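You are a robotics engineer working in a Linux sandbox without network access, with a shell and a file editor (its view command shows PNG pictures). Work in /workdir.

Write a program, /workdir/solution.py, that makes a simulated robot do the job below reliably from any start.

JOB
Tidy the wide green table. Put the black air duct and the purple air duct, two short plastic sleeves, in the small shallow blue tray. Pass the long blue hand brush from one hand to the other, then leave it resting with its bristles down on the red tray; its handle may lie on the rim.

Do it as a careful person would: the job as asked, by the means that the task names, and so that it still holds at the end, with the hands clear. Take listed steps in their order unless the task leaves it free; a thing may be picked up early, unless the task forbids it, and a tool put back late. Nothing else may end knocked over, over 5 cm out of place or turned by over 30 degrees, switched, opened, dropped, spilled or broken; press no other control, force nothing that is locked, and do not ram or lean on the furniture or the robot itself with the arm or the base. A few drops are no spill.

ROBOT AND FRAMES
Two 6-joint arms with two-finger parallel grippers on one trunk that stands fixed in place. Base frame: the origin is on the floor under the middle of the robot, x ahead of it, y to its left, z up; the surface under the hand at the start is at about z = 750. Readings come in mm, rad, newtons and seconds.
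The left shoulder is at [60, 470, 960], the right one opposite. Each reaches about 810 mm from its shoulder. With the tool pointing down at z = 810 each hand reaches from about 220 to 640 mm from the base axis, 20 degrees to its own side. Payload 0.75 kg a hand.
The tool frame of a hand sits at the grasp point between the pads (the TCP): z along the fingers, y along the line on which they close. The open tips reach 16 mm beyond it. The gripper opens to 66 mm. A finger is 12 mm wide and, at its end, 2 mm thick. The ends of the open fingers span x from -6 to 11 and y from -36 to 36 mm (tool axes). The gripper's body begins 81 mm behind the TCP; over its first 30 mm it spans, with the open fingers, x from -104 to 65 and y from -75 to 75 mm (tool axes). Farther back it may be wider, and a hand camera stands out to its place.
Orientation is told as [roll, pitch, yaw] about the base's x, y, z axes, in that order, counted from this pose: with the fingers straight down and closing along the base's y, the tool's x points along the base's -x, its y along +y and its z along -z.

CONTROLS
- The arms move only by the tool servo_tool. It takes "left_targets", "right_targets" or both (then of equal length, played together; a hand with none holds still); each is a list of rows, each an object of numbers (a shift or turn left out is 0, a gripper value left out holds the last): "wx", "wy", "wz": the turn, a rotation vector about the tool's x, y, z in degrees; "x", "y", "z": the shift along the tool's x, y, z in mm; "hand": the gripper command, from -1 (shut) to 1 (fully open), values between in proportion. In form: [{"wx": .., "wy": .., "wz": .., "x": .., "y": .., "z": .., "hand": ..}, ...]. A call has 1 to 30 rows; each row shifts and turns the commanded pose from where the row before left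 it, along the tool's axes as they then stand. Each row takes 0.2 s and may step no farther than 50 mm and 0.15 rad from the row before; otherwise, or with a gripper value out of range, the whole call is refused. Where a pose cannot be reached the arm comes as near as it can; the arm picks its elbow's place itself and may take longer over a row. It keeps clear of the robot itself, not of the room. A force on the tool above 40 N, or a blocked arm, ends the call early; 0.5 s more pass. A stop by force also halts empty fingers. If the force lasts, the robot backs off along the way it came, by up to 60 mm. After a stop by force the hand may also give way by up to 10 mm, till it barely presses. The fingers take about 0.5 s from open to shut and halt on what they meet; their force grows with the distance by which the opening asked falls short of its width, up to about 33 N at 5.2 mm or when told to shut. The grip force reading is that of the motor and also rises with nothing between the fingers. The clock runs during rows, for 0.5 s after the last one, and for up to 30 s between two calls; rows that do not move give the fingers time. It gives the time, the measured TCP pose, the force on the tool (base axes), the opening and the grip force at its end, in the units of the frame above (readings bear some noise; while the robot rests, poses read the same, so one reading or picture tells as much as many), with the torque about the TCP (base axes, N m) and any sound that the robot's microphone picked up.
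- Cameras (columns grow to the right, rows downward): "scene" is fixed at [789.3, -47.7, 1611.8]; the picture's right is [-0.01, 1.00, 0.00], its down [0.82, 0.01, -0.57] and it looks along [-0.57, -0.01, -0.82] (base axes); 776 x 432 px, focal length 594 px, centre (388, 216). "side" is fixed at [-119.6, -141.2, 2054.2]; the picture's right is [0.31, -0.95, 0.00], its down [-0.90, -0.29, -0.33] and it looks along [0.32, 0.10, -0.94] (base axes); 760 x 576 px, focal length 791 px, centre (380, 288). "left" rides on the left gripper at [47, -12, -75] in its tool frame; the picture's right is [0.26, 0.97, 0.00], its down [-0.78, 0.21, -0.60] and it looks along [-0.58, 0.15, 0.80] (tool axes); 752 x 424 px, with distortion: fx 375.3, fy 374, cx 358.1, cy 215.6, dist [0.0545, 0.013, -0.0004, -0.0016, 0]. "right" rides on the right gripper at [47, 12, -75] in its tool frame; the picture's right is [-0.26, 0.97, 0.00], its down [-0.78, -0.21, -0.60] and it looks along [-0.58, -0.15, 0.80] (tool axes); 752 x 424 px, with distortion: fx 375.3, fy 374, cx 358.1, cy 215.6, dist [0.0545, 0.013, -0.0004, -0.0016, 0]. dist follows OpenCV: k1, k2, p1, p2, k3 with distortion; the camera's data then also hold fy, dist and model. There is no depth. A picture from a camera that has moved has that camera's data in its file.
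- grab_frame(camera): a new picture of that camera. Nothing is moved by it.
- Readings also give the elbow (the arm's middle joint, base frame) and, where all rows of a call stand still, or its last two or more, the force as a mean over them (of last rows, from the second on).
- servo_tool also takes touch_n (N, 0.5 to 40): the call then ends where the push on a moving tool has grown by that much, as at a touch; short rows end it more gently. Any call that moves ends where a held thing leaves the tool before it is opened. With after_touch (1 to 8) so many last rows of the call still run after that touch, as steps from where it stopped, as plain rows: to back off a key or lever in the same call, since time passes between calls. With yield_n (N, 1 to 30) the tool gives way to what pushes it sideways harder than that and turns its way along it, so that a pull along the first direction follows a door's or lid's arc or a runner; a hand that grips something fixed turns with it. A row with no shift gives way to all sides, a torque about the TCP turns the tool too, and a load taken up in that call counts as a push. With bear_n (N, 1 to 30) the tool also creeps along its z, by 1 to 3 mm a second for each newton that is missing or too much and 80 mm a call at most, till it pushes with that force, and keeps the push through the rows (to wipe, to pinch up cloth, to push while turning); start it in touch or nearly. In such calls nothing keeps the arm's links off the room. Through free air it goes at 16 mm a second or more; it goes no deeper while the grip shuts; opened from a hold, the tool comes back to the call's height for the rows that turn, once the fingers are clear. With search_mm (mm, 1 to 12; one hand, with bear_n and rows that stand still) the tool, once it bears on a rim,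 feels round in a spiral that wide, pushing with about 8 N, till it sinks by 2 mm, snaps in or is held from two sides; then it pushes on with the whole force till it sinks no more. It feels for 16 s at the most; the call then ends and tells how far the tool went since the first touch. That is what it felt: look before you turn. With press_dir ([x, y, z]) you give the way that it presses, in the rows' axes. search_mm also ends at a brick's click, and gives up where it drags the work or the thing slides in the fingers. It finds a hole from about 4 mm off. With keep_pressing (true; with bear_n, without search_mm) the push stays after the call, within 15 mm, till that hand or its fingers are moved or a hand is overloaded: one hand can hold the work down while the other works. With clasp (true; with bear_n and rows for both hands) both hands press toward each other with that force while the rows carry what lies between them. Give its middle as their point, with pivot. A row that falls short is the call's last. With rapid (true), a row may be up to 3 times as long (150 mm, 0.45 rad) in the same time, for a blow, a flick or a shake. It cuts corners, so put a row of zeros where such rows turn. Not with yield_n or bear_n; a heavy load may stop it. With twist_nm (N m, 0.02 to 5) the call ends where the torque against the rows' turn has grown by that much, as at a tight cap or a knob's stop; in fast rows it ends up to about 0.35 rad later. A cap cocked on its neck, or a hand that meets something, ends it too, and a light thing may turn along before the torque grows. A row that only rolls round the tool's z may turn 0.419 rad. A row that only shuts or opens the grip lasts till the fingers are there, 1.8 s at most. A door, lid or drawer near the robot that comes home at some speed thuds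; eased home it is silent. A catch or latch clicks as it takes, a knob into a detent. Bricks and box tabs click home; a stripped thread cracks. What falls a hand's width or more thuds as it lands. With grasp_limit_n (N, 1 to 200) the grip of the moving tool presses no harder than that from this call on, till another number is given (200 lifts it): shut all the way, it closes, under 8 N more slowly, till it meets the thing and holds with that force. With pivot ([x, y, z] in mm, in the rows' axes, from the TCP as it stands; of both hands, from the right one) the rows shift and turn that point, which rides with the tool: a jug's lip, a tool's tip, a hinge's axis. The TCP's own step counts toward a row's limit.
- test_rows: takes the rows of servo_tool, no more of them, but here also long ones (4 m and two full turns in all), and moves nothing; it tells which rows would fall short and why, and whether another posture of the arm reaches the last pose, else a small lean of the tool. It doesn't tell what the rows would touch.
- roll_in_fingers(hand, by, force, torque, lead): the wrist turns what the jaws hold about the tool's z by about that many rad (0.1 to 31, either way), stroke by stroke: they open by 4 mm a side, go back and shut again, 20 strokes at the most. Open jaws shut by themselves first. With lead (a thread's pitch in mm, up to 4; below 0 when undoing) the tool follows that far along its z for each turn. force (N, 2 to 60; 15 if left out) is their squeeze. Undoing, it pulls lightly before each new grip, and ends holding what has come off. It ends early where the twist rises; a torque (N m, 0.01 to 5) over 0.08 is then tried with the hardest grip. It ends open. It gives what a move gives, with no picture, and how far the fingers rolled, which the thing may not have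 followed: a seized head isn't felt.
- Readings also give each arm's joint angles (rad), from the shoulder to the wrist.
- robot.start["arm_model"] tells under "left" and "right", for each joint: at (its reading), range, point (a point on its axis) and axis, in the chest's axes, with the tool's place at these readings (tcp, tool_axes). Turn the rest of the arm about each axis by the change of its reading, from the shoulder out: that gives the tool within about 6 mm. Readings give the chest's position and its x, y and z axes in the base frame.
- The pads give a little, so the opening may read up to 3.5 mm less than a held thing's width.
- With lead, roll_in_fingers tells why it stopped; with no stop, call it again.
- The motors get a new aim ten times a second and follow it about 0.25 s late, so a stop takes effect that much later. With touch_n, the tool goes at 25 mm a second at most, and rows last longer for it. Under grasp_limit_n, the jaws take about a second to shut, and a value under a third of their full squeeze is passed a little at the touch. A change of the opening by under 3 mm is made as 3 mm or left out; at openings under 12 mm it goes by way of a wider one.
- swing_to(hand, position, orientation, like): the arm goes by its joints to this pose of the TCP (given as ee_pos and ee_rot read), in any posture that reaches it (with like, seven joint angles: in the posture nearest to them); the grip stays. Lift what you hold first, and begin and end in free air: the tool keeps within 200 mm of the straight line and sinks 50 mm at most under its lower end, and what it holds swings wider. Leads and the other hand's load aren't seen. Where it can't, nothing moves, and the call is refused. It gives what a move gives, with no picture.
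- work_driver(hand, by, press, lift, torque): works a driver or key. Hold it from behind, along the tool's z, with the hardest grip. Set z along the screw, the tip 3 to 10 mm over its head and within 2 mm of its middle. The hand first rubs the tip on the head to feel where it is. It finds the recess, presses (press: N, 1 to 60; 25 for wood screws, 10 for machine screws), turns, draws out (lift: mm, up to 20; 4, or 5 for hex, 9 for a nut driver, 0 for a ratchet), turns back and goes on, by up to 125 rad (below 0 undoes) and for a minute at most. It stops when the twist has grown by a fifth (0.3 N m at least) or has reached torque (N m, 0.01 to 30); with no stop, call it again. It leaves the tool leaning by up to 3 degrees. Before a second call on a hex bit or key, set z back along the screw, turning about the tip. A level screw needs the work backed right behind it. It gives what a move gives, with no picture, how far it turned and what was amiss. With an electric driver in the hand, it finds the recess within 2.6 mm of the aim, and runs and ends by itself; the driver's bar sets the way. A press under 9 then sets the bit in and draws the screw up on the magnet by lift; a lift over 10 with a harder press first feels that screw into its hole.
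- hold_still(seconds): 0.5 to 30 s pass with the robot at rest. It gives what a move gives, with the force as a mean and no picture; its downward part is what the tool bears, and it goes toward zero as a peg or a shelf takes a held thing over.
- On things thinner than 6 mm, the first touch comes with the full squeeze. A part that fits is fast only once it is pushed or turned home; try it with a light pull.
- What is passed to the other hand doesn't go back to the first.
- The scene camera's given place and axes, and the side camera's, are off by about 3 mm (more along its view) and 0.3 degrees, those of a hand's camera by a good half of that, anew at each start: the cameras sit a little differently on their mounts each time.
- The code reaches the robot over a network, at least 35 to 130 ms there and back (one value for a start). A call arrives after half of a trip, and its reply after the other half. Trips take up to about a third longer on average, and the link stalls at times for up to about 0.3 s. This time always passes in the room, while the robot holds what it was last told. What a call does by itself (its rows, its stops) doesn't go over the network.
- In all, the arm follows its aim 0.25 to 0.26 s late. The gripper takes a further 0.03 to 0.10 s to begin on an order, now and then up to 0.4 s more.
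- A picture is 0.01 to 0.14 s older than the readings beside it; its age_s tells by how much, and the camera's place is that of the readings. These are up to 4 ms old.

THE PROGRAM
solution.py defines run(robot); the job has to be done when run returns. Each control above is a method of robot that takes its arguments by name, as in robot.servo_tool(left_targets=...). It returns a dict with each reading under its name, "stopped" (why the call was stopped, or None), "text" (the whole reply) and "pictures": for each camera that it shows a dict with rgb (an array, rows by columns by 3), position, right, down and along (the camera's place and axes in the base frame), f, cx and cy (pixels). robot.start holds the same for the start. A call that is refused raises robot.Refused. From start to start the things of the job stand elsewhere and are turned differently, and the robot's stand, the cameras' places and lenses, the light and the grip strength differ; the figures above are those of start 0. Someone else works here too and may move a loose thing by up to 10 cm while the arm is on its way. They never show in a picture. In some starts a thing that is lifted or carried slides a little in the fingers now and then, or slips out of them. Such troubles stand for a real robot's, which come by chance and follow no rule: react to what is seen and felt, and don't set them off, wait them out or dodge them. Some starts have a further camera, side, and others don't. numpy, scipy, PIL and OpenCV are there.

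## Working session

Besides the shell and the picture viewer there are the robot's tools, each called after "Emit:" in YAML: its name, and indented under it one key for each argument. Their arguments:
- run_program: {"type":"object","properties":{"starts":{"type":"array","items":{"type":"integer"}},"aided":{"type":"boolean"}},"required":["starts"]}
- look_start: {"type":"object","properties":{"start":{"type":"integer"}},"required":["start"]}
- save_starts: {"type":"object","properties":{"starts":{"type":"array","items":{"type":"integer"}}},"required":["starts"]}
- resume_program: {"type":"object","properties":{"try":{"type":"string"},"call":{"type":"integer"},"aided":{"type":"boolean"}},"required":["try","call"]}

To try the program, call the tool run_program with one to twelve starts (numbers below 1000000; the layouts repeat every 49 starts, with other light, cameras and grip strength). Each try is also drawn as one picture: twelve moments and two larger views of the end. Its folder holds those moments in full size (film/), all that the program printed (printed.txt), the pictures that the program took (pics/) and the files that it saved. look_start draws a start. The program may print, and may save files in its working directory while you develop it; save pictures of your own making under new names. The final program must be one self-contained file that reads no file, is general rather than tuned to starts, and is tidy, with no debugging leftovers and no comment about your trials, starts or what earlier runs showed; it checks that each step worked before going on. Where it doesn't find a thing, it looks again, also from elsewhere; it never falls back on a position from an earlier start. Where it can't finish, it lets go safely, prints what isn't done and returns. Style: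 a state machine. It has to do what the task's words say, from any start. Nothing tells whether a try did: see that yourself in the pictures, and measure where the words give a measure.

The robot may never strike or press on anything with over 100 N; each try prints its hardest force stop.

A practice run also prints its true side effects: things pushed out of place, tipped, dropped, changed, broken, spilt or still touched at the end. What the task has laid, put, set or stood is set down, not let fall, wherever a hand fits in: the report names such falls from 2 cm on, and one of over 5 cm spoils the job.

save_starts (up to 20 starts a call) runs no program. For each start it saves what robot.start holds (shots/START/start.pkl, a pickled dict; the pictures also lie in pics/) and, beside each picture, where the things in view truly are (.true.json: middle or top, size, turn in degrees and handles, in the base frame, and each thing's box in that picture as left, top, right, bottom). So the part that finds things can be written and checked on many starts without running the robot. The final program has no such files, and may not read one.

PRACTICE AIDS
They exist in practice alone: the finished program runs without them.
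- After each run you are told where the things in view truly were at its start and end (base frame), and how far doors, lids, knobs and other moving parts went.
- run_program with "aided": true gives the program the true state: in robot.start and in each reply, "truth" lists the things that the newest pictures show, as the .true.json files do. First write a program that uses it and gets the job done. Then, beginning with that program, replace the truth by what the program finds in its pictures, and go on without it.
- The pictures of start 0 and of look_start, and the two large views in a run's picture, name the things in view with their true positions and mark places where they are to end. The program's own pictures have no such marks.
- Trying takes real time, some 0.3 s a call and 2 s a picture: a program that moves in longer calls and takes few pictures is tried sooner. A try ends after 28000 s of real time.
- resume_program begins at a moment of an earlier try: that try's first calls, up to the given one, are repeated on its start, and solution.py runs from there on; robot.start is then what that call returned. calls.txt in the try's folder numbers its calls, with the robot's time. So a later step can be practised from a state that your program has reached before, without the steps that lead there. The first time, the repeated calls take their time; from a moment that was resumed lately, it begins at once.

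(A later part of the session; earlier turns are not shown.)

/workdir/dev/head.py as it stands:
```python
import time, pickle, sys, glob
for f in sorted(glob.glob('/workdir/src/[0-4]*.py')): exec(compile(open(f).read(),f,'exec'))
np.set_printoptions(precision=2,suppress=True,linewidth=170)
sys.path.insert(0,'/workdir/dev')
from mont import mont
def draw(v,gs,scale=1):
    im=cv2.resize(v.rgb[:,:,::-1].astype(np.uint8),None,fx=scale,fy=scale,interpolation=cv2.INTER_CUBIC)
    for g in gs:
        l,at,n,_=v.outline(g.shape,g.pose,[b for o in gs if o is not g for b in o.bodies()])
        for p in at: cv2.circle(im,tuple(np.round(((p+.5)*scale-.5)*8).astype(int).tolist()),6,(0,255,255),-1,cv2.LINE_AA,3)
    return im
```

```bash
cd /workdir && cat src/50_plans.py
```

```text
# ------------------------------------------------------------------ choosing grips and places

DUCT_WIDTH, HEAD_WIDTH = 2 * DUCT_RADIUS, 2 * HEAD_HALF_WIDTH
STAND_OFF = 36.0   # how far short of a grip the hand takes its last look
HALF_TURN = turn(UP * math.pi)


class Grip:
    """A way to hold a thing: the tool's pose in the thing's frame, and the width between the pads."""

    def __init__(self, point, axes, width, cost, end=None, depth=9.0):
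        self.pose = pose(np.asarray(point, float) - axes @ (0.5, 0.0, 15.0 - depth), axes)
        self.width, self.cost, self.end = width, cost, end


def cheapest(options, further_cost):
    """The option of the least total cost, from (first cost, option) pairs: (cost, option), or (inf, None)."""
    best = math.inf, None
    for cost, option in sorted(options, key=lambda pair: pair[0]):
        if cost >= best[0]:
            break
        cost += further_cost(option)
        best = (cost, option) if cost < best[0] else best
    return best


def crowding(world, points, but=None):
    """The cost of the hand's points being near other things; inf where they are in one."""
    room = gap(points, world.obstacles(but))
    if room < -3 or points[:, 2].min() < TABLE_Z + 2:
        return math.inf
    return short_of(room, 9, 2.5) + short_of(world.clutter_gap(points), 10, 8)


def duct_grips():
    for yaw in np.radians(np.arange(-180, 180, 15)):
        for lean in (0, 10, 20, 30, 40, 48):
            yield Grip((0, 0, 16.5), tool_axes(yaw, math.radians(lean)), DUCT_WIDTH, (lean / 25) ** 2, depth=8.0)


def brush_grips():
    """The head's flat sides hold the brush level. Each hand takes one end, and leans away from the other."""
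    for end, x, inward, most in (("front", -108, 0.0, 55), ("rear", 3, math.pi, 25)):
        for lean in range(0, most + 1, 5):
            axes = tool_axes(inward, math.radians(lean))
            for roll in (np.eye(3), HALF_TURN):
                yield Grip((x, 0, 52), axes @ roll, HEAD_WIDTH, ((lean - 15) / 30) ** 2, end, depth=8.0)


def fetch_opening(world, thing, grip):
    """The opening that leaves most room both inside and outside the fingers, and the cost of that grip."""
    def cost(opening):
        points = hand_points(opening)
        way_in = np.vstack([carry(thing.pose @ grip.pose, points - (0, 0, back)) for back in (0, STAND_OFF / 2)])
        return crowding(world, way_in, thing) + short_of((opening - grip.width) / 2, 10, 2.5)

    openings = [min(grip.width + 2 * side, FULL_OPENING) for side in (10.5, 7, 4.5, 3)]
    return cheapest([(short_of((o - grip.width) / 2, 10, 1e3), o) for o in openings], cost)


def fetch_options(arm, thing, grips):
    """The grips that the arm reaches, each with its first cost."""
    options = [(g.cost + arm.strain(thing.pose @ g.pose), g) for g in grips]
    return [(cost, g) for cost, g in options if cost < math.inf]


def plan_duct_grip(world, arm, duct):
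    def turned(grip):
        q = arm.link.solve(arm.as_read(duct.pose @ grip.pose))
        return (q[5] / 1.2) ** 2 + (q[3] / 0.8) ** 2

    options = [(cost + turned(g), g) for cost, g in fetch_options(arm, duct, duct_grips())]
    return cheapest(options, lambda g: fetch_opening(world, duct, g)[0])[1]


def plan_stow(world, arm, tray, alone):
    """Where the held duct is to stand in the tray; while it is alone there, it leaves room for the other."""
    held, points = inverse(arm.grip), hand_points(DUCT_WIDTH + 9)
    others = [b for t in world.resting() if t is not tray for b in [(s, t.pose, 0.0) for s in t.obstacle]]
    options = []
    for along in (-33, 33) if alone else (-39, -33, -27, 27, 33, 39):
        for yaw in np.radians(np.arange(0, 360, 15)):
            T = tray.pose @ standing(along, 0, yaw, TRAY_FLOOR)
            q = arm.link.solve(arm.as_read(T @ held))
            options.append((arm.strain(T @ held) + (q[5] / 1.5) ** 2 + (q[3] / 0.8) ** 2 + (abs(along) - 33) ** 2 / 40, T))

    def further(T):
        room = gap(carry(T, arm.load.points), others)
        return math.inf if room < 1 else short_of(room, 12, 3) + crowding(world, carry(T @ held, points))

    return cheapest(options, further)[1]


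def brush_rests():
    """The poses, in the red tray's frame, in which the bristles stand on its floor and the handle lies on its rim."""
    inner = np.array(RED_TRAY[:2]) / 2 - TRAY_RIM
    head = box(HEAD_FRONT, HEAD_REAR, -HEAD_HALF_WIDTH, HEAD_HALF_WIDTH, 0, 0)
    toe = np.array([HEAD_FRONT + 4, 0, 0])
    rests = []
    for yaw in np.radians(np.arange(-30, 31, 7.5)):
        for across in range(-45, 46, 15):
            for front in (-97, -88, -75, -60):
                start = np.array([front, across, TRAY_FLOOR])
                to_rim = min((np.sign(d) * side - p) / d for d, side, p in zip(heading(yaw), inner, start) if abs(d) > 1e-6)
                crossing = to_rim + toe[0]
                rise = RED_TRAY[2] - TRAY_FLOOR - (handle_axis(crossing)[2] - HANDLE_RADIUS - 0.5)
                T = pose(start, turn(UP * yaw) @ turn((0, -rise / to_rim, 0))) @ pose(-toe)
                room = (inner - np.abs(carry(T, head)[:, :2])).min()
                square = abs((start + to_rim * heading(yaw))[1]) < inner[1] - 22
                if room > 11 and square and 45 < crossing < 100:
                    cost = short_of(room, 22, 8) + (np.linalg.norm(T[:2, 3]) / 60) ** 2 + (yaw / 0.5) ** 2
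                    rests += [(cost, T), (cost, pose(axes=HALF_TURN) @ T)]
    return rests


BRUSH_RESTS = brush_rests()


def plan_rest(world, arm, held):
    """The cost and the pose of the best rest for the brush, held with the tool at this pose in its frame."""
    tray, points = world.things["red tray"], hand_points(HEAD_WIDTH + 14)
    rests = [(cost + short_of(arm.link.spare(arm.as_read(tray.pose @ T @ held)), 55, 18), tray.pose @ T)
             for cost, T in BRUSH_RESTS]

    def further(T):
        strain = arm.strain(T @ held) - short_of(arm.link.spare(arm.as_read(T @ held)), 55, 18)
        return strain + crowding(world, carry(T @ held, points), world.things["brush"]) if strain < math.inf else strain

    return cheapest(rests, further)


def hands_apart(giving, taking):
    """The cost of the two hands being near each other, at these poses in the brush's frame."""
    points = hand_points(HEAD_WIDTH + 22)
    room = gap(carry(taking, points), [(s, giving @ T, 0.0) for s, T in hand_bodies(HEAD_WIDTH + 22)])
    return math.inf if room < 15 else short_of(room, 35, 10)


def plan_meeting(world, holds):
    """The cost and the pose of the brush where two hands meet; holds tells the tool's pose on it for each arm."""
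    tray = world.things["red tray"].pose
    left, right = (holds[world.arms[side]] for side in ("left", "right"))
    toward_left = math.pi / 2 if left[0, 3] > right[0, 3] else -math.pi / 2
    options = [((x / 50) ** 2 + (y / 70) ** 2 + (yaw / 0.4) ** 2,
                standing(tray[0, 3] - 35 + x, tray[1, 3] + 150 + y, toward_left + yaw, TABLE_Z + RED_TRAY[2] + 20))
               for x in (-60, -30, 0, 30) for y in (-80, -40, 0, 40, 80) for yaw in (-0.3, 0, 0.3)]
    return cheapest(options, lambda T: sum(arm.strain(T @ G @ pose((0, 0, -back))) / 2
                                           for arm, G in holds.items() for back in (0, 70)))


def taking_options(world, taker):
    """The grips with which this hand could lay the brush down, each with its cost."""
    options = [(g.cost + plan_rest(world, taker, g.pose)[0], g) for g in brush_grips()]
    return [(cost, g) for cost, g in options if cost < math.inf]


def plan_taking(world, giver, held, options):
    """The cost and the grip for the hand that takes the brush from the giver's tool at this pose on it."""
    def further(grip):
        apart = hands_apart(held, grip.pose)
        return apart + plan_meeting(world, {giver: held, world.other(giver): grip.pose})[0] if apart < math.inf else apart

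    return cheapest([(cost, g) for cost, g in options if abs(g.pose[0, 3] - held[0, 3]) > 60], further)


def plan_brush_fetch(world, givers):
    """Which hand is to pick the brush up and how, so that the other can take it over and lay it down."""
    brush, plans = world.things["brush"], []
    for giver in givers:
        taking = taking_options(world, world.other(giver))
        least = {end: min([c for c, g in taking if g.end != end], default=math.inf) for end in ("front", "rear")}

        def further(grip):
            cost = fetch_opening(world, brush, grip)[0]
            return cost + plan_taking(world, giver, grip.pose, taking)[0] - least[grip.end] if cost < math.inf else cost

        options = [(cost + least[g.end], g) for cost, g in fetch_options(giver, brush, brush_grips())]
        plans.append((*cheapest(options, further), giver))
    _, grip, giver = min(plans, key=lambda plan: plan[0])
    world.debug_plans(plans)  # DEV
    return giver, grip


def plan_view(world, arm, T, points):
    """A pose for the hand, turned as T and back from it, from which its camera has these points in view."""
    hand, others = arm.points(), world.obstacles() + world.other(arm).bodies(0.0)
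    options = []
    for aside in range(-60, 61, 20):
        for back in (70, 100, 130):
            view = T @ pose((aside, 0, -back))
            seen = carry(inverse(view @ arm.camera), points)
            inside = (np.abs(seen[:, :2]) < seen[:, 2:] * (0.85, 0.5)).all(axis=1).mean()
            options.append((6 * (1 - inside) + (aside / 60) ** 2 + ((back - 110) / 50) ** 2, view))
    view = cheapest(options, lambda V: arm.strain(V) / 3 + short_of(gap(carry(V, hand), others), 30, 5))[1]
    return T @ pose((0, 0, -100)) if view is None else view
```

```bash
cd /workdir && cat src/60_job.py dev/hooks.py dev/sub.py
```

```text
# ------------------------------------------------------------------ the job

ORDER = ("black duct", "purple duct", "brush")
MOST_STEPS = 120


class Job:
    """The state machine. Each state is a method that does one step, checks it and returns the next state."""

    def __init__(self, robot):
        self.robot, self.world = robot, World(robot)
        self.left, self.right = (self.world.arms[side] for side in ("left", "right"))
        self.red, self.blue, self.brush = (self.world.things[name] for name in ("red tray", "blue tray", "brush"))
        self.done = set()        # the things that have been set down in their places
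        self.taker = None        # the hand that the brush has been passed to
        self.thing = self.arm = self.grip = None
        self.misses = 0

    def run(self):
        state = self.survey
        for _ in range(MOST_STEPS):
            self.world.debug_state(self, state)  # DEV
            try:
                state = state()
            except Stopped:
                state = self.recover
            if state is None:
                return
        self.give_up()

    def park(self, arm):
        sign = 1 if arm is self.left else -1
        spot = pose((340, sign * 400, 980), tool_axes(-sign * 0.25))
        if distance(arm.pose, spot) > 30:
            self.world.travel(arm, spot)

    def survey(self):
        self.world.survey()
        return self.choose

    def choose(self):
        waiting = [self.world.things[name] for name in ORDER if name not in self.done]
        if not waiting:
            return self.check
        self.thing = waiting[0]
        tray = self.red if self.thing is self.brush else self.blue
        return self.search if self.thing.pose is None or tray.pose is None else self.approach

    def search(self):
        self.misses += 1
        if self.misses > 4:
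            return self.give_up
        for arm in (self.left, self.right):
            self.park(arm)
        return self.survey

    def approach(self):
        world, thing = self.world, self.thing
        if thing is self.brush:
            self.arm, self.grip = plan_brush_fetch(world, [self.left, self.right])
        else:
            self.arm, self.grip = self.left, plan_duct_grip(world, self.left, thing)
        if self.grip is None:
            return self.give_up
        self.park(world.other(self.arm))
        expected = thing.pose
        world.travel(self.arm, plan_view(world, self.arm, thing.pose @ self.grip.pose, carry(thing.pose, thing.points)))
        if not world.look(self.arm, thing):
            thing.not_at.append(expected)
            thing.pose = None
            return self.survey
        return self.pick if distance(thing.pose, expected) < 22 else self.approach

    def reach_in(self, arm, thing, grip, opening):
        """Brings the open fingers round the thing, looking on the way; tells whether they got there."""
        world = self.world
        expected = thing.pose
        if abs(arm.opening - opening) > 2:
            arm.set_opening(opening)
        arm.move(thing.pose @ grip.pose @ pose((0, 0, -STAND_OFF - 6)), within=8.0)
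        for back in (STAND_OFF - 10, 0.0, 0.0):
            if not world.look(arm, thing) or distance(thing.pose, expected) > 15:
                return False
            expected = thing.pose
            goal = thing.pose @ grip.pose @ pose((0, 0, -back))
            if arm.miss(goal) < 3.5:
                break
            arm.move(goal, pace=9.0, within=2.0)
        return arm.miss(goal) < 5

    def shut_on(self, arm, thing, width):
        """Shuts the fingers; tells whether they hold something of that width."""
        arm.set_opening(0.0)
        if not -6 < arm.opening - width < 10:
            return False
        arm.load, arm.grip = thing, inverse(arm.pose) @ thing.pose
        return True

    def let_go(self, arm, side):
        """Opens the fingers by so much a side and draws them back."""
        if arm.load:
            arm.load.pose = arm.pose @ arm.grip
        arm.load = None
        arm.set_opening(arm.opening + 2 * side)
        arm.draw_back(50)

    def pick(self):
        world, arm, thing = self.world, self.arm, self.thing
        opening = fetch_opening(world, thing, self.grip)[1]
        if opening is None:
            return self.approach
        if not self.reach_in(arm, thing, self.grip, opening):
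            arm.draw_back(60)
            return self.approach
        if not self.shut_on(arm, thing, self.grip.width):
            arm.set_opening(opening)
            arm.draw_back(60)
            return self.approach
        arm.move(shifted(arm.pose, 15 * UP), pace=8.0)
        return self.present if thing is self.brush else self.stow

    def holds(self, arm):
        return arm.load is not None and arm.opening > 15

    def stow(self):
        world, arm, duct = self.world, self.arm, self.thing
        alone = not self.done
        for _ in range(3):
            expected = self.blue.pose
            place = plan_stow(world, arm, self.blue, alone)
            if place is None:
                return self.give_up
            in_tray = inverse(self.blue.pose) @ place
            world.travel(arm, shifted(place @ inverse(arm.grip), UP * (BLUE_TRAY[2] + 12)))
            if not self.holds(arm):
                return self.recover
            if world.look(arm, self.blue) and distance(self.blue.pose, expected) < 15:
                break
        else:
            return self.give_up
        goal = self.blue.pose @ in_tray @ inverse(arm.grip)
        arm.move(shifted(goal, UP * (BLUE_TRAY[2] + 4)), pace=9.0, within=2.5)
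        arm.move(shifted(goal, -1.0 * UP), pace=7.0)
        self.let_go(arm, 4.5)
        self.done.add(duct.name)
        world.look(arm, duct)
        return self.choose

    def present(self):
        world, giver = self.world, self.arm
        held = inverse(giver.grip)
        self.grip = plan_taking(world, giver, held, taking_options(world, world.other(giver)))[1]
        if self.grip is None:
            return self.give_up
        meeting = plan_meeting(world, {giver: held, world.other(giver): self.grip.pose})[1]
        world.travel(giver, meeting @ held)
        if not self.holds(giver):
            return self.recover
        world.look(giver)
        return self.take_over

    def take_over(self):
        world, giver, brush = self.world, self.arm, self.brush
        taker = world.other(giver)
        world.travel(taker, plan_view(world, taker, brush.pose @ self.grip.pose, carry(brush.pose, brush.points)))
        if not self.holds(giver):
            return self.recover
        world.look(taker, brush)
        if not (self.reach_in(taker, brush, self.grip, HEAD_WIDTH + 22) and self.shut_on(taker, brush, HEAD_WIDTH)):
            taker.set_opening(HEAD_WIDTH + 22)
            taker.draw_back(60)
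            return self.take_over
        self.arm = self.taker = taker
        self.let_go(giver, 11)
        self.park(giver)
        return self.lay

    def lay(self):
        world, arm = self.world, self.arm
        for _ in range(3):
            expected = self.red.pose
            rest = plan_rest(world, arm, inverse(arm.grip))[1]
            if rest is None:
                return self.give_up
            in_tray = inverse(self.red.pose) @ rest
            world.travel(arm, shifted(rest @ inverse(arm.grip), UP * (RED_TRAY[2] + 10)))
            if not self.holds(arm):
                return self.recover
            if world.look(arm, self.red) and distance(self.red.pose, expected) < 15:
                break
        else:
            return self.give_up
        goal = self.red.pose @ in_tray @ inverse(arm.grip)
        arm.move(shifted(goal, 20 * UP), pace=12.0, within=4.0)
        arm.move(shifted(goal, -2.0 * UP), pace=6.0)
        self.let_go(arm, 7)
        self.done.add("brush")
        world.look(arm, self.brush, loose(5.0, 0.05))
        return self.choose

    def recover(self):
        self.robot.hold_still(seconds=2.0)
        for c in ("left", "right", "scene"): self.robot.grab_frame(camera=c)
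        log(true_of(self.thing.name, self.thing.pose))
        return self.give_up

    def check(self):
        for arm in (self.left, self.right):
            self.park(arm)
        print("The job is done.")

    def give_up(self):
        print("Not done:", ", ".join(name for name in ORDER if name not in self.done))


def run(robot):
    Job(robot).run()
import pickle as _pickle, time as _time
np.set_printoptions(precision=1, suppress=True, linewidth=170)
DEV = dict(n=0, truth=None, calls=0, t=0.0, noside=False)
class Logged:
    def __init__(self, robot):
        self._r = robot; self.start = robot.start; self.Refused = robot.Refused
        DEV['truth'] = robot.start.get('truth')
        if DEV['noside']: self.start['pictures'].pop('side', None)
    def __getattr__(self, name):
        f = getattr(self._r, name)
        def call(**kw):
            r = f(**kw); DEV['calls'] += 1
            if r.get('truth'): DEV['truth'] = r['truth']
            if 'time_s' in r: DEV['t'] = r['time_s']
            if r.get('stopped'): log('STOP', name, r['stopped'], '|', r['text'][:300].replace('\n', ' / '))
            return r
        return call
def log(*a): print(f"[{DEV['calls']:3d} {DEV['t']:5.1f}]", *a, flush=True)
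def true_of(name, T):
    tr = DEV['truth']
    if not tr: return None
    if isinstance(tr, dict): tr = tr.get('things', [])
    key = {'brush': 'hand brush', 'red tray': 'red reject tray', 'blue tray': 'blue tray'}.get(name, 'air duct')
    c = [t for t in tr if t['name'] == key and 'centre' in t]
    return min(c, key=lambda t: np.linalg.norm(np.array(t['centre']) - T[:3, 3])) if c else None
def I(v): return '[' + ','.join(f'{x:.0f}' for x in v) + ']'
def true_pitch(t):
    d = np.array(t['handles'][0]) - t['centre']
    return np.degrees(np.arctan2(d[2], np.hypot(d[0], d[1])) - np.arctan2(23.7, 84.5))
def tell(name, T):
    h = {'brush': 39, 'red tray': 35, 'blue tray': 14}.get(name, 13)
    c = carry(T, (0, 0, h)); tilt = np.degrees(np.arccos(min(1, T[2, 2])))
    t = true_of(name, T)
    s = name.split()[0][:3] + ('k' if 'black' in name else '') + ('e' + I(c - t['centre']) if t else I(c))
    if name == 'brush':
        e = np.degrees(Rotation.from_matrix(T[:3, :3]).as_euler('xyz'))
        s += f"p{-e[1]:.0f}r{e[0]:.0f}"
        if t: s += f"(p{true_pitch(t):.0f}t{t['tilt']})"
    elif tilt > 1 or (t and t['tilt']): s += f"t{tilt:.0f}" + (f"({t['tilt']})" if t else '')
    return s
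def _debug(self, view, guesses, arm=None, tag=''):
    DEV['n'] += 1
    im = view.rgb[:, :, ::-1].astype(np.uint8).copy()
    names = []
    for g in guesses:
        name = next((t.name for t in self.things.values() if t.shape is g.shape), '?')
        _, at, _, _ = view.outline(g.shape, g.pose, g.hiders + [b for o in guesses if o is not g for b in o.bodies()])
        for p in at: cv2.circle(im, tuple(np.round(p * 8).astype(int).tolist()), 10, (0, 255, 255) if g.confirmed() else (0, 0, 255), -1, cv2.LINE_AA, 3)
        if g.in_view: names.append(f"{tell(name, g.pose)}{g.seen}/{g.in_view}{'' if g.confirmed() else '?'}")
    cv2.imwrite(f"dbg_{DEV['n']:03d}.jpg", im, [cv2.IMWRITE_JPEG_QUALITY, 80])
    log(f"pic {DEV['n']} {tag}", *([arm.side[0] + I(arm.pose[:3, 3]) + 'sk' + I(arm.skew[:3]) + I(np.degrees(arm.skew[3:]))] if arm else []), *names)
World.debug = _debug
def _desc(g):
    if g is None: return 'None'
    return f"{g.end} {np.degrees(np.arccos(min(1,-g.pose[2,2]))):.0f}{'F' if g.pose[0,0]*(1 if g.end=='front' else -1)>0 else 'N'}"
World.debug_plans = lambda self, plans: log('plans', *[f"{a.side}:{c:.1f} {_desc(g)};" for c, g, a in plans])
World.debug_route = lambda self, arm, r: log(f'route {arm.side} room {r[0]:.0f} from', I(r[1][:3, 3]), 'to', I(r[3][:3, 3]), len(r[2]))
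World.debug_state = lambda self, job, state: log('==', state.__name__, job.thing and job.thing.name, job.arm and job.arm.side, _desc(job.grip), 'open', job.left.opening, job.right.opening)
_run = run
def run(robot):
    import io, contextlib, traceback
    with open('log.txt', 'w') as f:
        with contextlib.redirect_stdout(f):
            try: _run(Logged(robot))
            except Exception: print(traceback.format_exc())
    lines = open('log.txt').read().splitlines()
    print(' '.join(l.split('==')[1].split()[0] for l in lines if '==' in l))
    print('\n'.join([l[:200] for l in lines if 'STOP' in l][:5] + lines[-1:] if lines[-1] else lines[-8:]))
def sub(f,a,b):
    f='/workdir/'+f; s=open(f).read(); assert s.count(a)==1,(f,a,s.count(a)); open(f,'w').write(s.replace(a,b))
```

```bash
cd /workdir && cat dev/data.py dev/t_plan.py dev/table.py dev/mont.py; python3 dev/table.py | head -60; ls runs | tail -5; cat /tmp/exp3.py
```

```text
import json, glob, pickle, numpy as np
def truth_of(s):
    th={}
    for f in glob.glob(f'/workdir/shots/{s}/pics/*.true.json'):
        for t in json.load(open(f))['things']:
            th.setdefault((t['name'],tuple(t['centre'])),t)
    out={'ducts':[]}
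    for (n,c),t in th.items():
        if n=='hand brush': out['brush']=t
        elif n=='blue tray': out['blue']=t
        elif n=='red reject tray': out['red']=t
        elif n=='air duct' and t['tilt']==0 and c[0]<515: out['ducts'].append(t)
    return out
def start_of(s): return pickle.load(open(f'/workdir/shots/{s}/start.pkl','rb'))
exec(open('/workdir/dev/head.py').read())
exec(open('/workdir/src/50_plans.py').read())
from data import *
World.debug=lambda *a:None
class R: pass
def desc(g): 
    if g is None: return 'None'
    z=g.pose[:3,2]; fl='F' if g.pose[0,0]*(1 if g.end=='front' else -1)>0 else 'N'
    return f"{g.end} {np.degrees(np.arccos(-z[2])):.0f}{fl}"
def dp(self,plans): self.plans=plans
World.debug_plans=dp
def world_of(s):
    t=truth_of(s); r=R(); r.start=start_of(s); w=World(r)
    for n,k in (('red tray','red'),('blue tray','blue'),('brush','brush')): w.things[n].pose=standing(*t[k]['centre'][:2],np.radians(t[k]['yaw'])+np.pi)
    for n,d in zip(('black duct','purple duct'),t['ducts']): w.things[n].pose=standing(*d['centre'][:2])
    return w
if __name__=='__main__':
  print(len(BRUSH_RESTS),len(hand_points(40)))
  for s in range(int(sys.argv[1]),int(sys.argv[2])):
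    w=world_of(s); L=w.arms['left']; line=f'{s}: '; t0=time.time()
    for i,n in enumerate(('black duct','purple duct')):
        d=w.things[n]; g=plan_duct_grip(w,L,d); c,o=fetch_opening(w,d,g)
        L.load,L.grip=d,inverse(g.pose); T=plan_stow(w,L,w.things['blue tray'],i==0); L.load=None; d.pose=T
        line+=f"l{np.degrees(np.arccos(-g.pose[2,2])):.0f} o{o:.0f} c{c:.1f} st{gap(carry(T@g.pose,hand_points(54)),w.obstacles(d)):.0f} | "
    t1=time.time(); giver,g=plan_brush_fetch(w,w.arms.values())
    line+=' '.join(f"{a.side[0]}:{c:.1f} {desc(gg)};" for c,gg,a in w.plans)
    if g:
        tk=w.other(giver); c,g2=plan_taking(w,giver,g.pose,taking_options(w,tk)); c,T=plan_rest(w,tk,g2.pose); b=w.things['brush']
        line+=f" => {giver.side} o{fetch_opening(w,b,g)[1]:.0f} sp{giver.link.spare(b.pose@g.pose):.0f} take {desc(g2)} sp{tk.link.spare(T@g2.pose):.0f} y{np.degrees(yaw_of(T)):.0f}"
    print(line,f'{t1-t0:.1f}s {time.time()-t1:.1f}s',flush=True)
import json, glob, pickle, os
for s in sorted(int(d) for d in os.listdir('shots')):
    th={}
    for f in glob.glob(f'shots/{s}/pics/*.true.json'):
        for t in json.load(open(f))['things']:
            th[(t['name'],tuple(t['centre']))]=t
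    st=pickle.load(open(f'shots/{s}/start.pkl','rb'))
    out=[]
    for (n,c),t in th.items():
        if n in('hand brush','blue tray','red reject tray') or (n=='air duct' and c[0]<520):
            out.append(f"{n[:6]} {[int(v) for v in c]} y{t['yaw']:.0f} t{t['tilt']}"+(f" h{[int(v) for v in t['handles'][0]]}" if 'handles' in t else '')+(f" {t['size']}" if s<3 else ''))
    print(s, 'side' in st['pictures'], ' | '.join(out))
import sys, cv2, numpy as np
def mont(files, out, cols=2, crop=None, scale=1.0, labels=None):
    ims=[]
    for i,f in enumerate(files):
        im=cv2.imread(f) if isinstance(f,str) else f
        if crop: im=im[crop[1]:crop[3],crop[0]:crop[2]]
        im=cv2.resize(im,None,fx=scale,fy=scale,interpolation=cv2.INTER_CUBIC if scale>1 else cv2.INTER_AREA)
        lab=labels[i] if labels else (f[-32:] if isinstance(f,str) else str(i))
        cv2.putText(im,lab,(4,14),0,0.45,(0,255,255),1)
        ims.append(im)
    h=max(i.shape[0] for i in ims); w=max(i.shape[1] for i in ims)
    rows=(len(ims)+cols-1)//cols
    M=np.zeros((rows*h,cols*w,3),np.uint8)
    for i,im in enumerate(ims):
        M[i//cols*h:i//cols*h+im.shape[0], i%cols*w:i%cols*w+im.shape[1]]=im
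    cv2.imwrite(out,M)
if __name__=='__main__':
    mont(sys.argv[4:],sys.argv[1],int(sys.argv[2]),scale=float(sys.argv[3]))
0 True air du [325, 70, 763] y175 t0 [52.0, 49.0, 26.0] | blue t [391, 182, 764] y20 t0 [162.0, 92.0, 28.0] | air du [412, 55, 763] y106 t0 [52.0, 49.0, 26.0] | hand b [310, -139, 789] y-90 t0 h[310, -55, 813] [284.0, 36.0, 78.0] | red re [425, -200, 785] y-90 t0 [252.0, 172.0, 70.0]
1 True air du [285, 51, 763] y80 t0 [52.0, 49.0, 26.0] | blue t [292, 187, 764] y-88 t0 [162.0, 92.0, 28.0] | air du [401, 182, 763] y-4 t0 [52.0, 49.0, 26.0] | hand b [241, -251, 789] y-83 t0 h[230, -167, 813] [284.0, 36.0, 78.0] | red re [375, -200, 785] y-90 t0 [252.0, 172.0, 70.0] | air du [500, -306, 799] y-90 t7 [52.0, 49.0, 26.0]
2 True air du [401, 81, 763] y-125 t0 [52.0, 49.0, 26.0] | blue t [398, 219, 764] y-103 t0 [162.0, 92.0, 28.0] | air du [383, -22, 763] y-75 t0 [52.0, 49.0, 26.0] | hand b [281, -312, 789] y90 t0 h[281, -397, 813] [284.0, 36.0, 78.0] | red re [425, -250, 785] y-90 t0 [252.0, 172.0, 70.0]
3 True air du [285, 62, 763] y133 t0 | blue t [358, 197, 764] y-4 t0 | air du [384, 0, 763] y125 t0 | hand b [247, -195, 789] y85 t0 h[240, -279, 813] | red re [375, -200, 785] y-90 t0 | air du [500, -306, 799] y-90 t7
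4 True air du [269, 145, 763] y136 t0 | blue t [337, 260, 764] y-171 t0 | air du [440, 51, 763] y60 t0 | hand b [277, -348, 789] y87 t0 h[273, -432, 813] | red re [425, -250, 785] y-90 t0
5 True air du [345, 121, 763] y-7 t0 | blue t [429, 209, 764] y0 t0 | air du [479, 77, 763] y-90 t0 | hand b [317, -207, 789] y-103 t0 h[335, -124, 813] | red re [475, -300, 785] y-90 t0
6 True air du [267, 63, 763] y142 t0 | blue t [353, 207, 764] y-130 t0 | air du [390, -2, 763] y20 t0 | hand b [310, -189, 789] y-90 t0 h[310, -104, 813] | red re [425, -250, 785] y-90 t0
7 True air du [479, 91, 763] y-75 t0 | blue t [456, 197, 764] y172 t0 | air du [476, 2, 763] y154 t0 | hand b [301, -128, 789] y-86 t0 h[295, -43, 813] | red re [475, -200, 785] y-90 t0
8 True air du [307, 63, 763] y-174 t0 | blue t [433, 273, 764] y-55 t0 | air du [508, 39, 763] y-88 t0 | hand b [347, -189, 789] y87 t0 h[343, -273, 813] | red re [475, -200, 785] y-90 t0
9 True air du [321, 138, 763] y-169 t0 | blue t [360, 272, 764] y0 t0 | air du [438, -68, 763] y33 t0 | hand b [266, -191, 789] y-78 t0 h[249, -107, 813] | red re [425, -250, 785] y-90 t0
10 True air du [266, 201, 763] y-117 t0 | blue t [393, 269, 764] y-79 t0 | air du [394, 3, 763] y80 t0 | hand b [278, -181, 789] y100 t0 h[293, -264, 813] | red re [425, -200, 785] y-90 t0
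11 True air du [263, -33, 763] y-64 t0 | blue t [395, 291, 764] y59 t0 | air du [401, 54, 763] y-146 t0 | hand b [264, -277, 789] y79 t0 h[248, -360, 813] | red re [425, -200, 785] y-90 t0
12 True air du [328, -8, 763] y-2 t0 | blue t [363, 167, 764] y-66 t0 | air du [439, -67, 763] y-11 t0 | hand b [310, -189, 789] y-90 t0 h[310, -104, 813] | red re [425, -250, 785] y-90 t0
13 True air du [486, 128, 763] y-151 t0 | blue t [396, 265, 764] y81 t0 | air du [505, 9, 763] y176 t0 | hand b [313, -143, 789] y-95 t0 h[319, -58, 813] | red re [475, -200, 785] y-90 t0
14 True air du [360, 146, 763] y178 t0 | blue t [301, 257, 764] y19 t0 | air du [339, 34, 763] y-65 t0 | hand b [260, -139, 789] y-90 t0 h[260, -55, 813] | red re [375, -200, 785] y-90 t0 | air du [500, -306, 799] y-90 t7
15 True air du [244, 69, 763] y-17 t0 | blue t [338, 261, 764] y108 t0 | air du [361, 108, 763] y-9 t0 | hand b [223, -248, 789] y81 t0 h[209, -332, 813] | red re [375, -200, 785] y-90 t0
16 True air du [309, 189, 763] y-167 t0 | blue t [426, 205, 764] y97 t0 | air du [433, 21, 763] y35 t0 | hand b [325, -134, 789] y-88 t0 h[322, -50, 813] | red re [475, -200, 785] y-90 t0
17 True air du [266, 59, 763] y28 t0 | blue t [340, 215, 764] y23 t0 | air du [441, 60, 763] y-71 t0 | hand b [267, -244, 789] y96 t0 h[276, -329, 813] | red re [425, -200, 785] y-90 t0
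18 True air du [342, 52, 763] y-168 t0 | blue t [328, 220, 764] y-169 t0 | air du [420, 63, 763] y-12 t0 | hand b [286, -151, 789] y-98 t0 h[298, -67, 813] | red re [425, -200, 785] y-90 t0
19 True air du [347, 0, 763] y102 t0 | blue t [386, 233, 764] y179 t0 | air du [454, -5, 763] y-6 t0 | hand b [275, -262, 789] y-87 t0 h[271, -178, 813] | red re [425, -250, 785] y-90 t0
20 True air du [333, 138, 763] y-45 t0 | blue t [293, 241, 764] y1 t0 | air du [439, -19, 763] y-100 t0 | hand b [274, -66, 789] y-90 t0 h[275, 18, 813] | red re [425, -200, 785] y-90 t0
21 True air du [344, 72, 763] y16 t0 | blue t [338, 242, 764] y-66 t0 | air du [424, 44, 763] y-57 t0 | hand b [310, -189, 789] y-90 t0 h[310, -104, 813] | red re [425, -250, 785] y-90 t0
22 True air du [281, 163, 763] y-96 t0 | blue t [380, 180, 764] y-90 t0 | air du [237, -7, 763] y91 t0 | hand b [237, -374, 789] y98 t0 h[249, -458, 813] | red re [375, -250, 785] y-90 t0
23 True air du [393, 99, 763] y-90 t0 | blue t [485, 274, 764] y-86 t0 | air du [480, 36, 763] y-70 t0 | hand b [355, -126, 789] y-84 t0 h[346, -41, 813] | red re [525, -150, 785] y-90 t0
24 True air du [373, 114, 763] y148 t0 | blue t [327, 292, 764] y-33 t0 | air du [376, -15, 763] y-113 t0 | hand b [227, -109, 789] y-90 t0 h[228, -24, 813] | red re [375, -200, 785] y-90 t0
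25 True air du [268, 261, 763] y9 t0 | blue t [380, 280, 764] y-90 t0 | air du [279, 140, 763] y-153 t0 | hand b [260, -89, 789] y-90 t0 h[260, -5, 813] | red re [375, -150, 785] y-90 t0 | air du [500, -256, 799] y-90 t7
26 True air du [292, 30, 763] y135 t0 | blue t [276, 180, 764] y-72 t0 | air du [396, 141, 763] y114 t0 | hand b [228, -227, 789] y-88 t0 h[224, -143, 813] | red re [375, -250, 785] y-90 t0
27 True air du [323, -1, 763] y92 t0 | blue t [304, 260, 764] y-29 t0 | air du [440, 17, 763] y-1 t0 | hand b [265, -263, 789] y78 t0 h[248, -346, 813] | red re [425, -200, 785] y-90 t0
28 True air du [395, 77, 763] y-73 t0 | blue t [355, 215, 764] y170 t0 | air du [472, -23, 763] y-151 t0 | hand b [308, -177, 789] y94 t0 h[315, -261, 813] | red re [475, -200, 785] y-90 t0
29 True air du [240, 163, 763] y4 t0 | blue t [287, 308, 764] y-13 t0 | air du [420, 90, 763] y94 t0 | hand b [218, -36, 789] y-80 t0 h[203, 47, 813] | red re [375, -200, 785] y-90 t0 | air du [500, -306, 799] y-90 t7
30 True air du [434, 122, 763] y37 t0 | blue t [457, 232, 764] y-168 t0 | air du [476, 4, 763] y1 t0 | hand b [316, -95, 789] y-77 t0 h[297, -12, 813] | red re [475, -200, 785] y-90 t0
31 True air du [235, 83, 763] y-100 t0 | blue t [291, 233, 764] y-159 t0 | air du [362, -30, 763] y-88 t0 | hand b [230, -259, 789] y-95 t0 h[238, -174, 813] | red re [375, -250, 785] y-90 t0
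32 True air du [284, 70, 763] y-14 t0 | blue t [323, 171, 764] y-172 t0 | air du [327, -65, 763] y-118 t0 | hand b [212, -273, 789] y86 t0 h[206, -357, 813] | red re [375, -250, 785] y-90 t0 | air du [500, -356, 799] y-90 t7
33 True air du [301, 75, 763] y-102 t0 | blue t [408, 174, 764] y-84 t0 | air du [429, 10, 763] y-36 t0 | hand b [310, -139, 789] y-90 t0 h[310, -54, 813] | red re [425, -200, 785] y-90 t0
34 True air du [219, 107, 763] y-118 t0 | blue t [322, 248, 764] y158 t0 | air du [352, 104, 763] y-76 t0 | hand b [246, -156, 789] y-85 t0 h[239, -71, 813] | red re [375, -200, 785] y-90 t0 | air du [500, -306, 799] y-90 t7
35 True air du [243, 242, 763] y97 t0 | blue t [366, 197, 764] y108 t0 | air du [337, 10, 763] y-165 t0 | hand b [230, -68, 789] y-91 t0 h[231, 16, 813] | red re [375, -200, 785] y-90 t0 | air du [500, -306, 799] y-90 t7
36 True air du [283, 81, 763] y-11 t0 | blue t [355, 307, 764] y-98 t0 | air du [370, 174, 763] y-94 t0 | hand b [242, -170, 789] y-86 t0 h[237, -86, 813] | red re [375, -200, 785] y-90 t0 | air du [500, -306, 799] y-90 t7
37 True air du [308, 103, 763] y32 t0 | blue t [338, 235, 764] y36 t0 | air du [314, 22, 763] y166 t0 | hand b [234, -175, 789] y-98 t0 h[246, -91, 813] | red re [375, -200, 785] y-90 t0
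38 True air du [329, 4, 763] y129 t0 | blue t [399, 139, 764] y176 t0 | air du [431, -17, 763] y41 t0 | hand b [339, -319, 789] y83 t0 h[328, -403, 813] | red re [475, -300, 785] y-90 t0
39 True air du [256, 39, 763] y-161 t0 | blue t [300, 242, 764] y-74 t0 | air du [404, -10, 763] y-18 t0 | hand b [293, -190, 789] y-92 t0 h[296, -106, 813] | red re [425, -250, 785] y-90 t0
40 True air du [216, 78, 763] y-71 t0 | blue t [335, 211, 764] y90 t0 | air du [361, 73, 763] y67 t0 | hand b [210, -139, 789] y-90 t0 h[210, -54, 813] | red re [325, -200, 785] y-90 t0 | air du [450, -306, 799] y-90 t7
41 True air du [236, 244, 763] y-6 t0 | blue t [374, 357, 764] y83 t0 | air du [380, 86, 763] y-174 t0 | hand b [217, -96, 789] y-82 t0 h[204, -12, 813] | red re [375, -150, 785] y-90 t0 | air du [500, -256, 799] y-90 t7
42 True air du [455, 76, 763] y-139 t0 | blue t [377, 227, 764] y148 t0 | air du [341, -6, 763] y26 t0 | hand b [268, -270, 789] y95 t0 h[275, -355, 813] | red re [425, -200, 785] y-90 t0
43 True air du [391, 100, 763] y-45 t0 | blue t [390, 266, 764] y57 t0 | air du [474, 69, 763] y97 t0 | hand b [282, -89, 789] y-99 t0 h[296, -5, 813] | red re [425, -200, 785] y-90 t0
44 True air du [289, 57, 763] y-82 t0 | blue t [305, 212, 764] y-48 t0 | air du [465, 98, 763] y2 t0 | hand b [252, -318, 789] y94 t0 h[258, -402, 813] | red re [425, -250, 785] y-90 t0
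45 True air du [280, 159, 763] y171 t0 | blue t [327, 303, 764] y-15 t0 | air du [400, 69, 763] y134 t0 | hand b [310, -89, 789] y-90 t0 h[310, -4, 813] | red re [425, -150, 785] y-90 t0
46 True air du [329, 118, 763] y64 t0 | blue t [298, 304, 764] y-57 t0 | air du [446, 122, 763] y39 t0 | hand b [275, -111, 789] y-97 t0 h[285, -27, 813] | red re [425, -150, 785] y-90 t0
47 True air du [241, 174, 763] y133 t0 | blue t [353, 264, 764] y-91 t0 | air du [347, 30, 763] y-8 t0 | hand b [235, -285, 789] y96 t0 h[244, -370, 813] | red re [375, -200, 785] y-90 t0 | air du [500, -306, 799] y-90 t7
48 True air du [397, 61, 763] y-18 t0 | blue t [383, 289, 764] y154 t0 | air du [475, 72, 763] y157 t0 | hand b [313, -105, 789] y-87 t0 h[309, -21, 813] | red re [475, -200, 785] y-90 t0
010_start4
010_start6
010_start8
010_start9
011_start7
def run(robot):
    robot=Logged(robot)
    World.debug=World.debug_route=lambda *a,**k:None
    w=World(robot); w.survey()
    R,L=w.arms['right'],w.arms['left']; b=w.things['brush']
    def trial(A,x,lean,depth,z=52,force=200):
        G=Grip((x,0,z),tool_axes(0,math.radians(lean))@HALF_TURN,35,0,depth=depth).pose
        w.travel(A,b.pose@G@pose((-20,0,-100)))
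        w.look(A,b); A.set_opening(50)
        A.move(b.pose@G@pose((0,0,-25-depth))); w.look(A,b)
        A.move(b.pose@G,pace=10,within=2.5)
        w.note(robot.servo_tool(right_targets=[{'hand':-1},{},{},{}],grasp_limit_n=force)); f=robot.hold_still(seconds=0.5)[A.side+'_finger_force']
        T0=A.pose
        A.move(shifted(T0,(0,0,60)),pace=12); robot.hold_still(seconds=2)
        robot.grab_frame(camera='scene'); t=true_of('brush',b.pose)
        log(x,lean,depth,z,'open',A.opening,f,'pitch %.1f'%true_pitch(t),t['tilt'],t['centre'][2])
        A.move(shifted(T0,(0,0,-2)),pace=8); A.set_opening(50)
        A.move(A.pose@pose((0,0,-50-depth)),pace=20)
    w.travel(L,pose((330,330,1000),tool_axes(-0.5)))
    for x in (-55,-35,-15): trial(R,x,10,8,force=4)
    for a in ((-125,15,8),(-108,15,8),(-108,45,8),(-108,45,8,47),(-108,45,8,56),(-108,45,15),(-125,45,15),(-95,45,15)): trial(R,*a)
    for a in ((-108,45,15,52,20),(-108,45,15,52,14),(-108,15,12,52,20),(-108,15,12,52,14)): trial(R,*a)
```

View /workdir/start0/pics/000_scene.png

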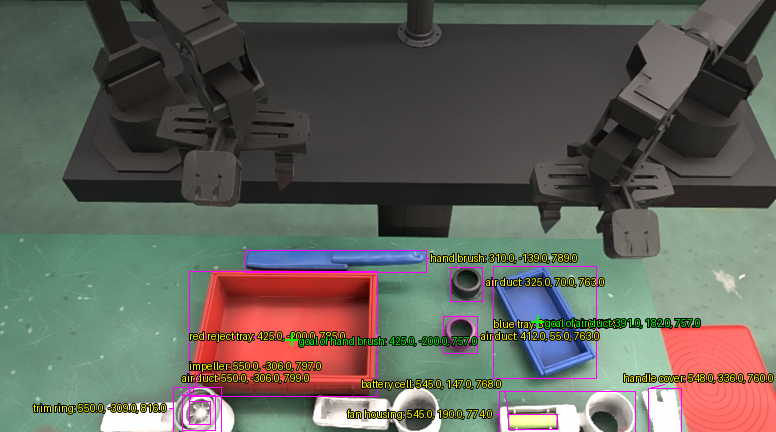

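```bash
cd /workdir && ls runs; for d in runs/009_* runs/010_*; do echo $d; grep -E "plans|== (present|lay|take_over)" $d/log.txt; done; python3 - <<'E'
import pickle
s=pickle.load(open('shots/0/start.pkl','rb'))
print(s['arm_model']['left']['range'])
E
cat dev/head.py
```

```text
004_start0
005_start0
006_start7
007_start7
008_start7
009_start0
009_start7
010_start1
010_start10
010_start2
010_start3
010_start4
010_start6
010_start8
010_start9
011_start7
runs/009_start0
[ 49  57.5] plans left:inf None; right:36.3 rear 15F;
[ 63  79.9] == present brush right rear 15F open 56.2 35.7
[ 68  95.1] == take_over brush right front 35F open 56.2 35.7
[ 84 118.5] == lay brush left front 35F open 35.7 57.8
runs/009_start7
[ 62  76.6] plans left:1.4 rear 25F; right:15.1 rear 15F;
[ 78 104.5] == present brush left rear 25F open 35.6 66.0
[ 81 111.3] == take_over brush left front 15F open 35.6 66.0
[ 94 134.2] == lay brush right front 15F open 57.4 35.6
runs/010_start1
[ 46  61.3] plans left:inf None; right:1.7 rear 10F;
[ 58  84.5] == present brush right rear 10F open 56.9 35.6
[ 63 101.8] == take_over brush right front 35F open 56.9 35.6
[ 76 123.5] == lay brush left front 35F open 35.6 57.6
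runs/010_start10
[ 43  53.3] plans left:1.1 front 20F; right:5.3 rear 15F;
[ 55  72.2] == present brush left front 20F open 35.6 66.0
[ 58  80.0] == take_over brush left rear 20F open 35.6 66.0
[ 72 101.6] == lay brush right rear 20F open 57.8 35.6
runs/010_start2
[ 49  68.7] plans left:8.1 front 40F; right:27.6 rear 15F;
[ 60  90.2] == present brush left front 40F open 35.7 66.1
[ 64 100.5] == take_over brush left rear 15F open 35.7 66.1
[ 79 125.6] == lay brush right rear 15F open 57.7 35.7
runs/010_start3
[ 42  61.1] plans left:13.4 front 10F; right:4.7 rear 10F;
[ 54  86.9] == present brush right rear 10F open 56.3 35.6
[ 58  95.5] == take_over brush right front 35F open 56.3 35.6
[ 71 116.9] == lay brush left front 35F open 35.6 57.6
runs/010_start4
[ 43  56.4] plans left:inf None; right:26.9 rear 15F;
[ 56  81.4] == present brush right rear 15F open 55.2 35.4
[ 59  88.1] == take_over brush right front 45F open 55.2 35.4
[ 73 110.8] == lay brush left front 45F open 35.9 57.4
runs/010_start6
[ 47  59.7] plans left:inf None; right:inf None;
runs/010_start8
[ 49  65.8] plans left:12.3 front 30N; right:20.0 rear 5F;
[ 63  90.5] == present brush left front 30N open 35.5 65.9
[ 67  98.2] == take_over brush left rear 20F open 35.5 65.9
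[ 80 117.5] == lay brush right rear 20F open 57.6 35.5
runs/010_start9
[ 45  66.1] plans left:inf None; right:26.5 rear 15F;
[ 57  90.2] == present brush right rear 15F open 56.6 35.3
[ 62 105.1] == take_over brush right front 45F open 56.6 35.3
[ 74 126.7] == lay brush left front 45F open 35.3 57.4
[[-3.05433, 3.05433], [-1.81514, 1.22173], [0.0, 0.0], [0.03491, 3.10669], [-3.05433, 3.05433], [-1.8326, 2.19911], [-3.05433, 3.05433]]
import time, pickle, sys, glob
for f in sorted(glob.glob('/workdir/src/[0-4]*.py')): exec(compile(open(f).read(),f,'exec'))
np.set_printoptions(precision=2,suppress=True,linewidth=170)
sys.path.insert(0,'/workdir/dev')
from mont import mont
def draw(v,gs,scale=1):
    im=cv2.resize(v.rgb[:,:,::-1].astype(np.uint8),None,fx=scale,fy=scale,interpolation=cv2.INTER_CUBIC)
    for g in gs:
        l,at,n,_=v.outline(g.shape,g.pose,[b for o in gs if o is not g for b in o.bodies()])
        for p in at: cv2.circle(im,tuple(np.round(((p+.5)*scale-.5)*8).astype(int).tolist()),6,(0,255,255),-1,cv2.LINE_AA,3)
    return im
```

```bash
cd /workdir && cat runs/010_start9/log.txt | tail -32; ls runs/010_start9 runs/010_start9/film
```

```text
[ 32  41.0] route left room 16 from [436,-65,816] to [326,274,817] 15
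[ 35  46.5] pic 13  l[323,275,812]sk[-6,-1,-4][2,0,1] rede[-1,-1,0]33/33 blue[-2,-1,-0]13/13? brue[-4,-1,-0]78/134 blake[-2,-2,-0]24/30 pure[-1,-4,-1]t3(3)34/37
[ 35  46.5] route left room 16 from [323,275,842] to [325,267,842] 44
[ 40  60.6] pic 14  l[328,263,811]sk[-3,-2,-7][1,-0,1] blue[-3,-1,0]13/17? blake[-5,-4,-0]9/9? pure[-6,0,-7]t2(4)34/37
[ 45  66.1] pic 15  l[335,237,828]sk[-2,-4,0][2,-4,1] blue[-4,-1,-0]45/46 pure[-4,-0,-1]14/14 blake[-4,-1,-0]12/12
[ 45  66.1] == choose purple duct left None 30F open 56.6 66.1
[ 45  66.1] == approach brush left None 30F open 56.6 66.1
[ 45  66.1] plans left:inf None; right:26.5 rear 15F;
[ 45  66.1] route left room 30 from [335,237,828] to [340,400,980] 14
[ 46  77.2] route right room 40 from [338,-400,980] to [267,-219,921] 10
[ 48  81.8] pic 16  r[258,-223,922]sk[-7,-4,-1][2,1,-5] rede[-1,-1,0]40/42 brue[-3,-0,-0]126/129
[ 48  81.8] == pick brush right rear 15F open 56.6 66.1
[ 51  84.8] pic 17  r[263,-176,851]sk[-6,-4,0][3,1,-5] rede[-1,-1,0]11/11? brue[-3,-0,-0]84/86
[ 53  86.1] pic 18  r[261,-177,835]sk[-6,-3,-0][3,1,-5] rede[-2,-1,0]11/11? brue[-3,-0,-0]72/74
[ 55  88.0] pic 19  r[262,-185,808]sk[-6,-2,-0][3,1,-5] rede[-2,-1,0]10/10? brue[-3,-1,-0]55/56
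[ 57  90.2] == present brush right rear 15F open 56.6 35.3
[ 57  90.2] route right room 30 from [264,-187,921] to [387,-108,921] 37
[ 62 105.1] pic 20  r[390,-108,895]sk[-4,-3,0][3,0,-5] rede[-2,-1,0]20/20 brue[-4,-2,-0]t1(5)45/50
[ 62 105.1] == take_over brush right front 45F open 56.6 35.3
[ 62 105.1] route left room 40 from [340,402,982] to [387,39,1008] 13
[ 64 111.4] pic 21  l[382,40,1004]sk[-7,-4,-5][3,-1,1] rede[-1,-0,0]31/31 brue[-0,-1,-2]t1(5)69/69
[ 66 113.5] pic 22  l[391,41,922]sk[-7,-4,-5][3,-1,1] brue[2,-1,-7]t1(5)47/47
[ 68 115.0] pic 23  l[391,27,906]sk[-7,-4,-5][3,-1,1] brue[0,-3,-6]t2(5)45/47
[ 70 116.7] pic 24  l[390,9,887]sk[-7,-4,-5][3,-1,1] rede[-1,-0,0]1/1? brue[0,-4,-5]t2(5)43/45
[ 73 121.2] route right room 40 from [390,-123,941] to [340,-400,980] 12
[ 74 126.7] == lay brush left front 45F open 35.3 57.4
[ 74 126.7] route left room 20 from [391,7,898] to [404,-181,898] 8
[ 77 131.3] STOP servo_tool stopped in row 1 (left hand): the force on the tool passed its limit at 40 N (the readings are from after the stop); the commanded pose is now the measured one | time_s: 131.3 / left_ee_pos: [408.9, -175.1, 888.4] / left_ee_rot: [0.04, 0.862, 1.961] / left_ft_force: [7.5, -11.7, 0.2] / left_torque: [0.44, 0.16, -0.03] / left_grip_width: 35.3 / left_finger_force: 33.0 / left_joint angles: [1.033, 1.028, 0.0, 0.696, 0.278, 0.581, 2.81] / left_elbow: [207.0, 223.0, 1064.0] / rig
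[ 77 131.3] == recover brush left front 45F open 35.3 57.4
[ 81 133.8] {'name': 'hand brush', 'centre': [444.0, -281.0, 849.0], 'size': [284.0, 36.0, 78.0], 'yaw': 112.0, 'tilt': 10, 'foot_top_z': [785.0, 912.0], 'handles': [[477.0, -362.0, 857.0]]}
[ 81 133.8] == give_up brush left front 45F open 35.3 57.4
Not done: brush
runs/010_start9:
calls.txt
dbg_001.jpg
dbg_002.jpg
dbg_003.jpg
dbg_004.jpg
dbg_005.jpg
dbg_006.jpg
dbg_007.jpg
dbg_008.jpg
dbg_009.jpg
dbg_010.jpg
dbg_011.jpg
dbg_012.jpg
dbg_013.jpg
dbg_014.jpg
dbg_015.jpg
dbg_016.jpg
dbg_017.jpg
dbg_018.jpg
dbg_019.jpg
dbg_020.jpg
dbg_021.jpg
dbg_022.jpg
dbg_023.jpg
dbg_024.jpg
film
film.png
log.txt
pics
printed.txt
solution.py

runs/010_start9/film:
00_0s.png
01_7s.png
02_19s.png
03_31s.png
04_41s.png
05_56s.png
06_77s.png
07_89s.png
08_102s.png
09_119s.png
10_134s.png
11_134s.png
```

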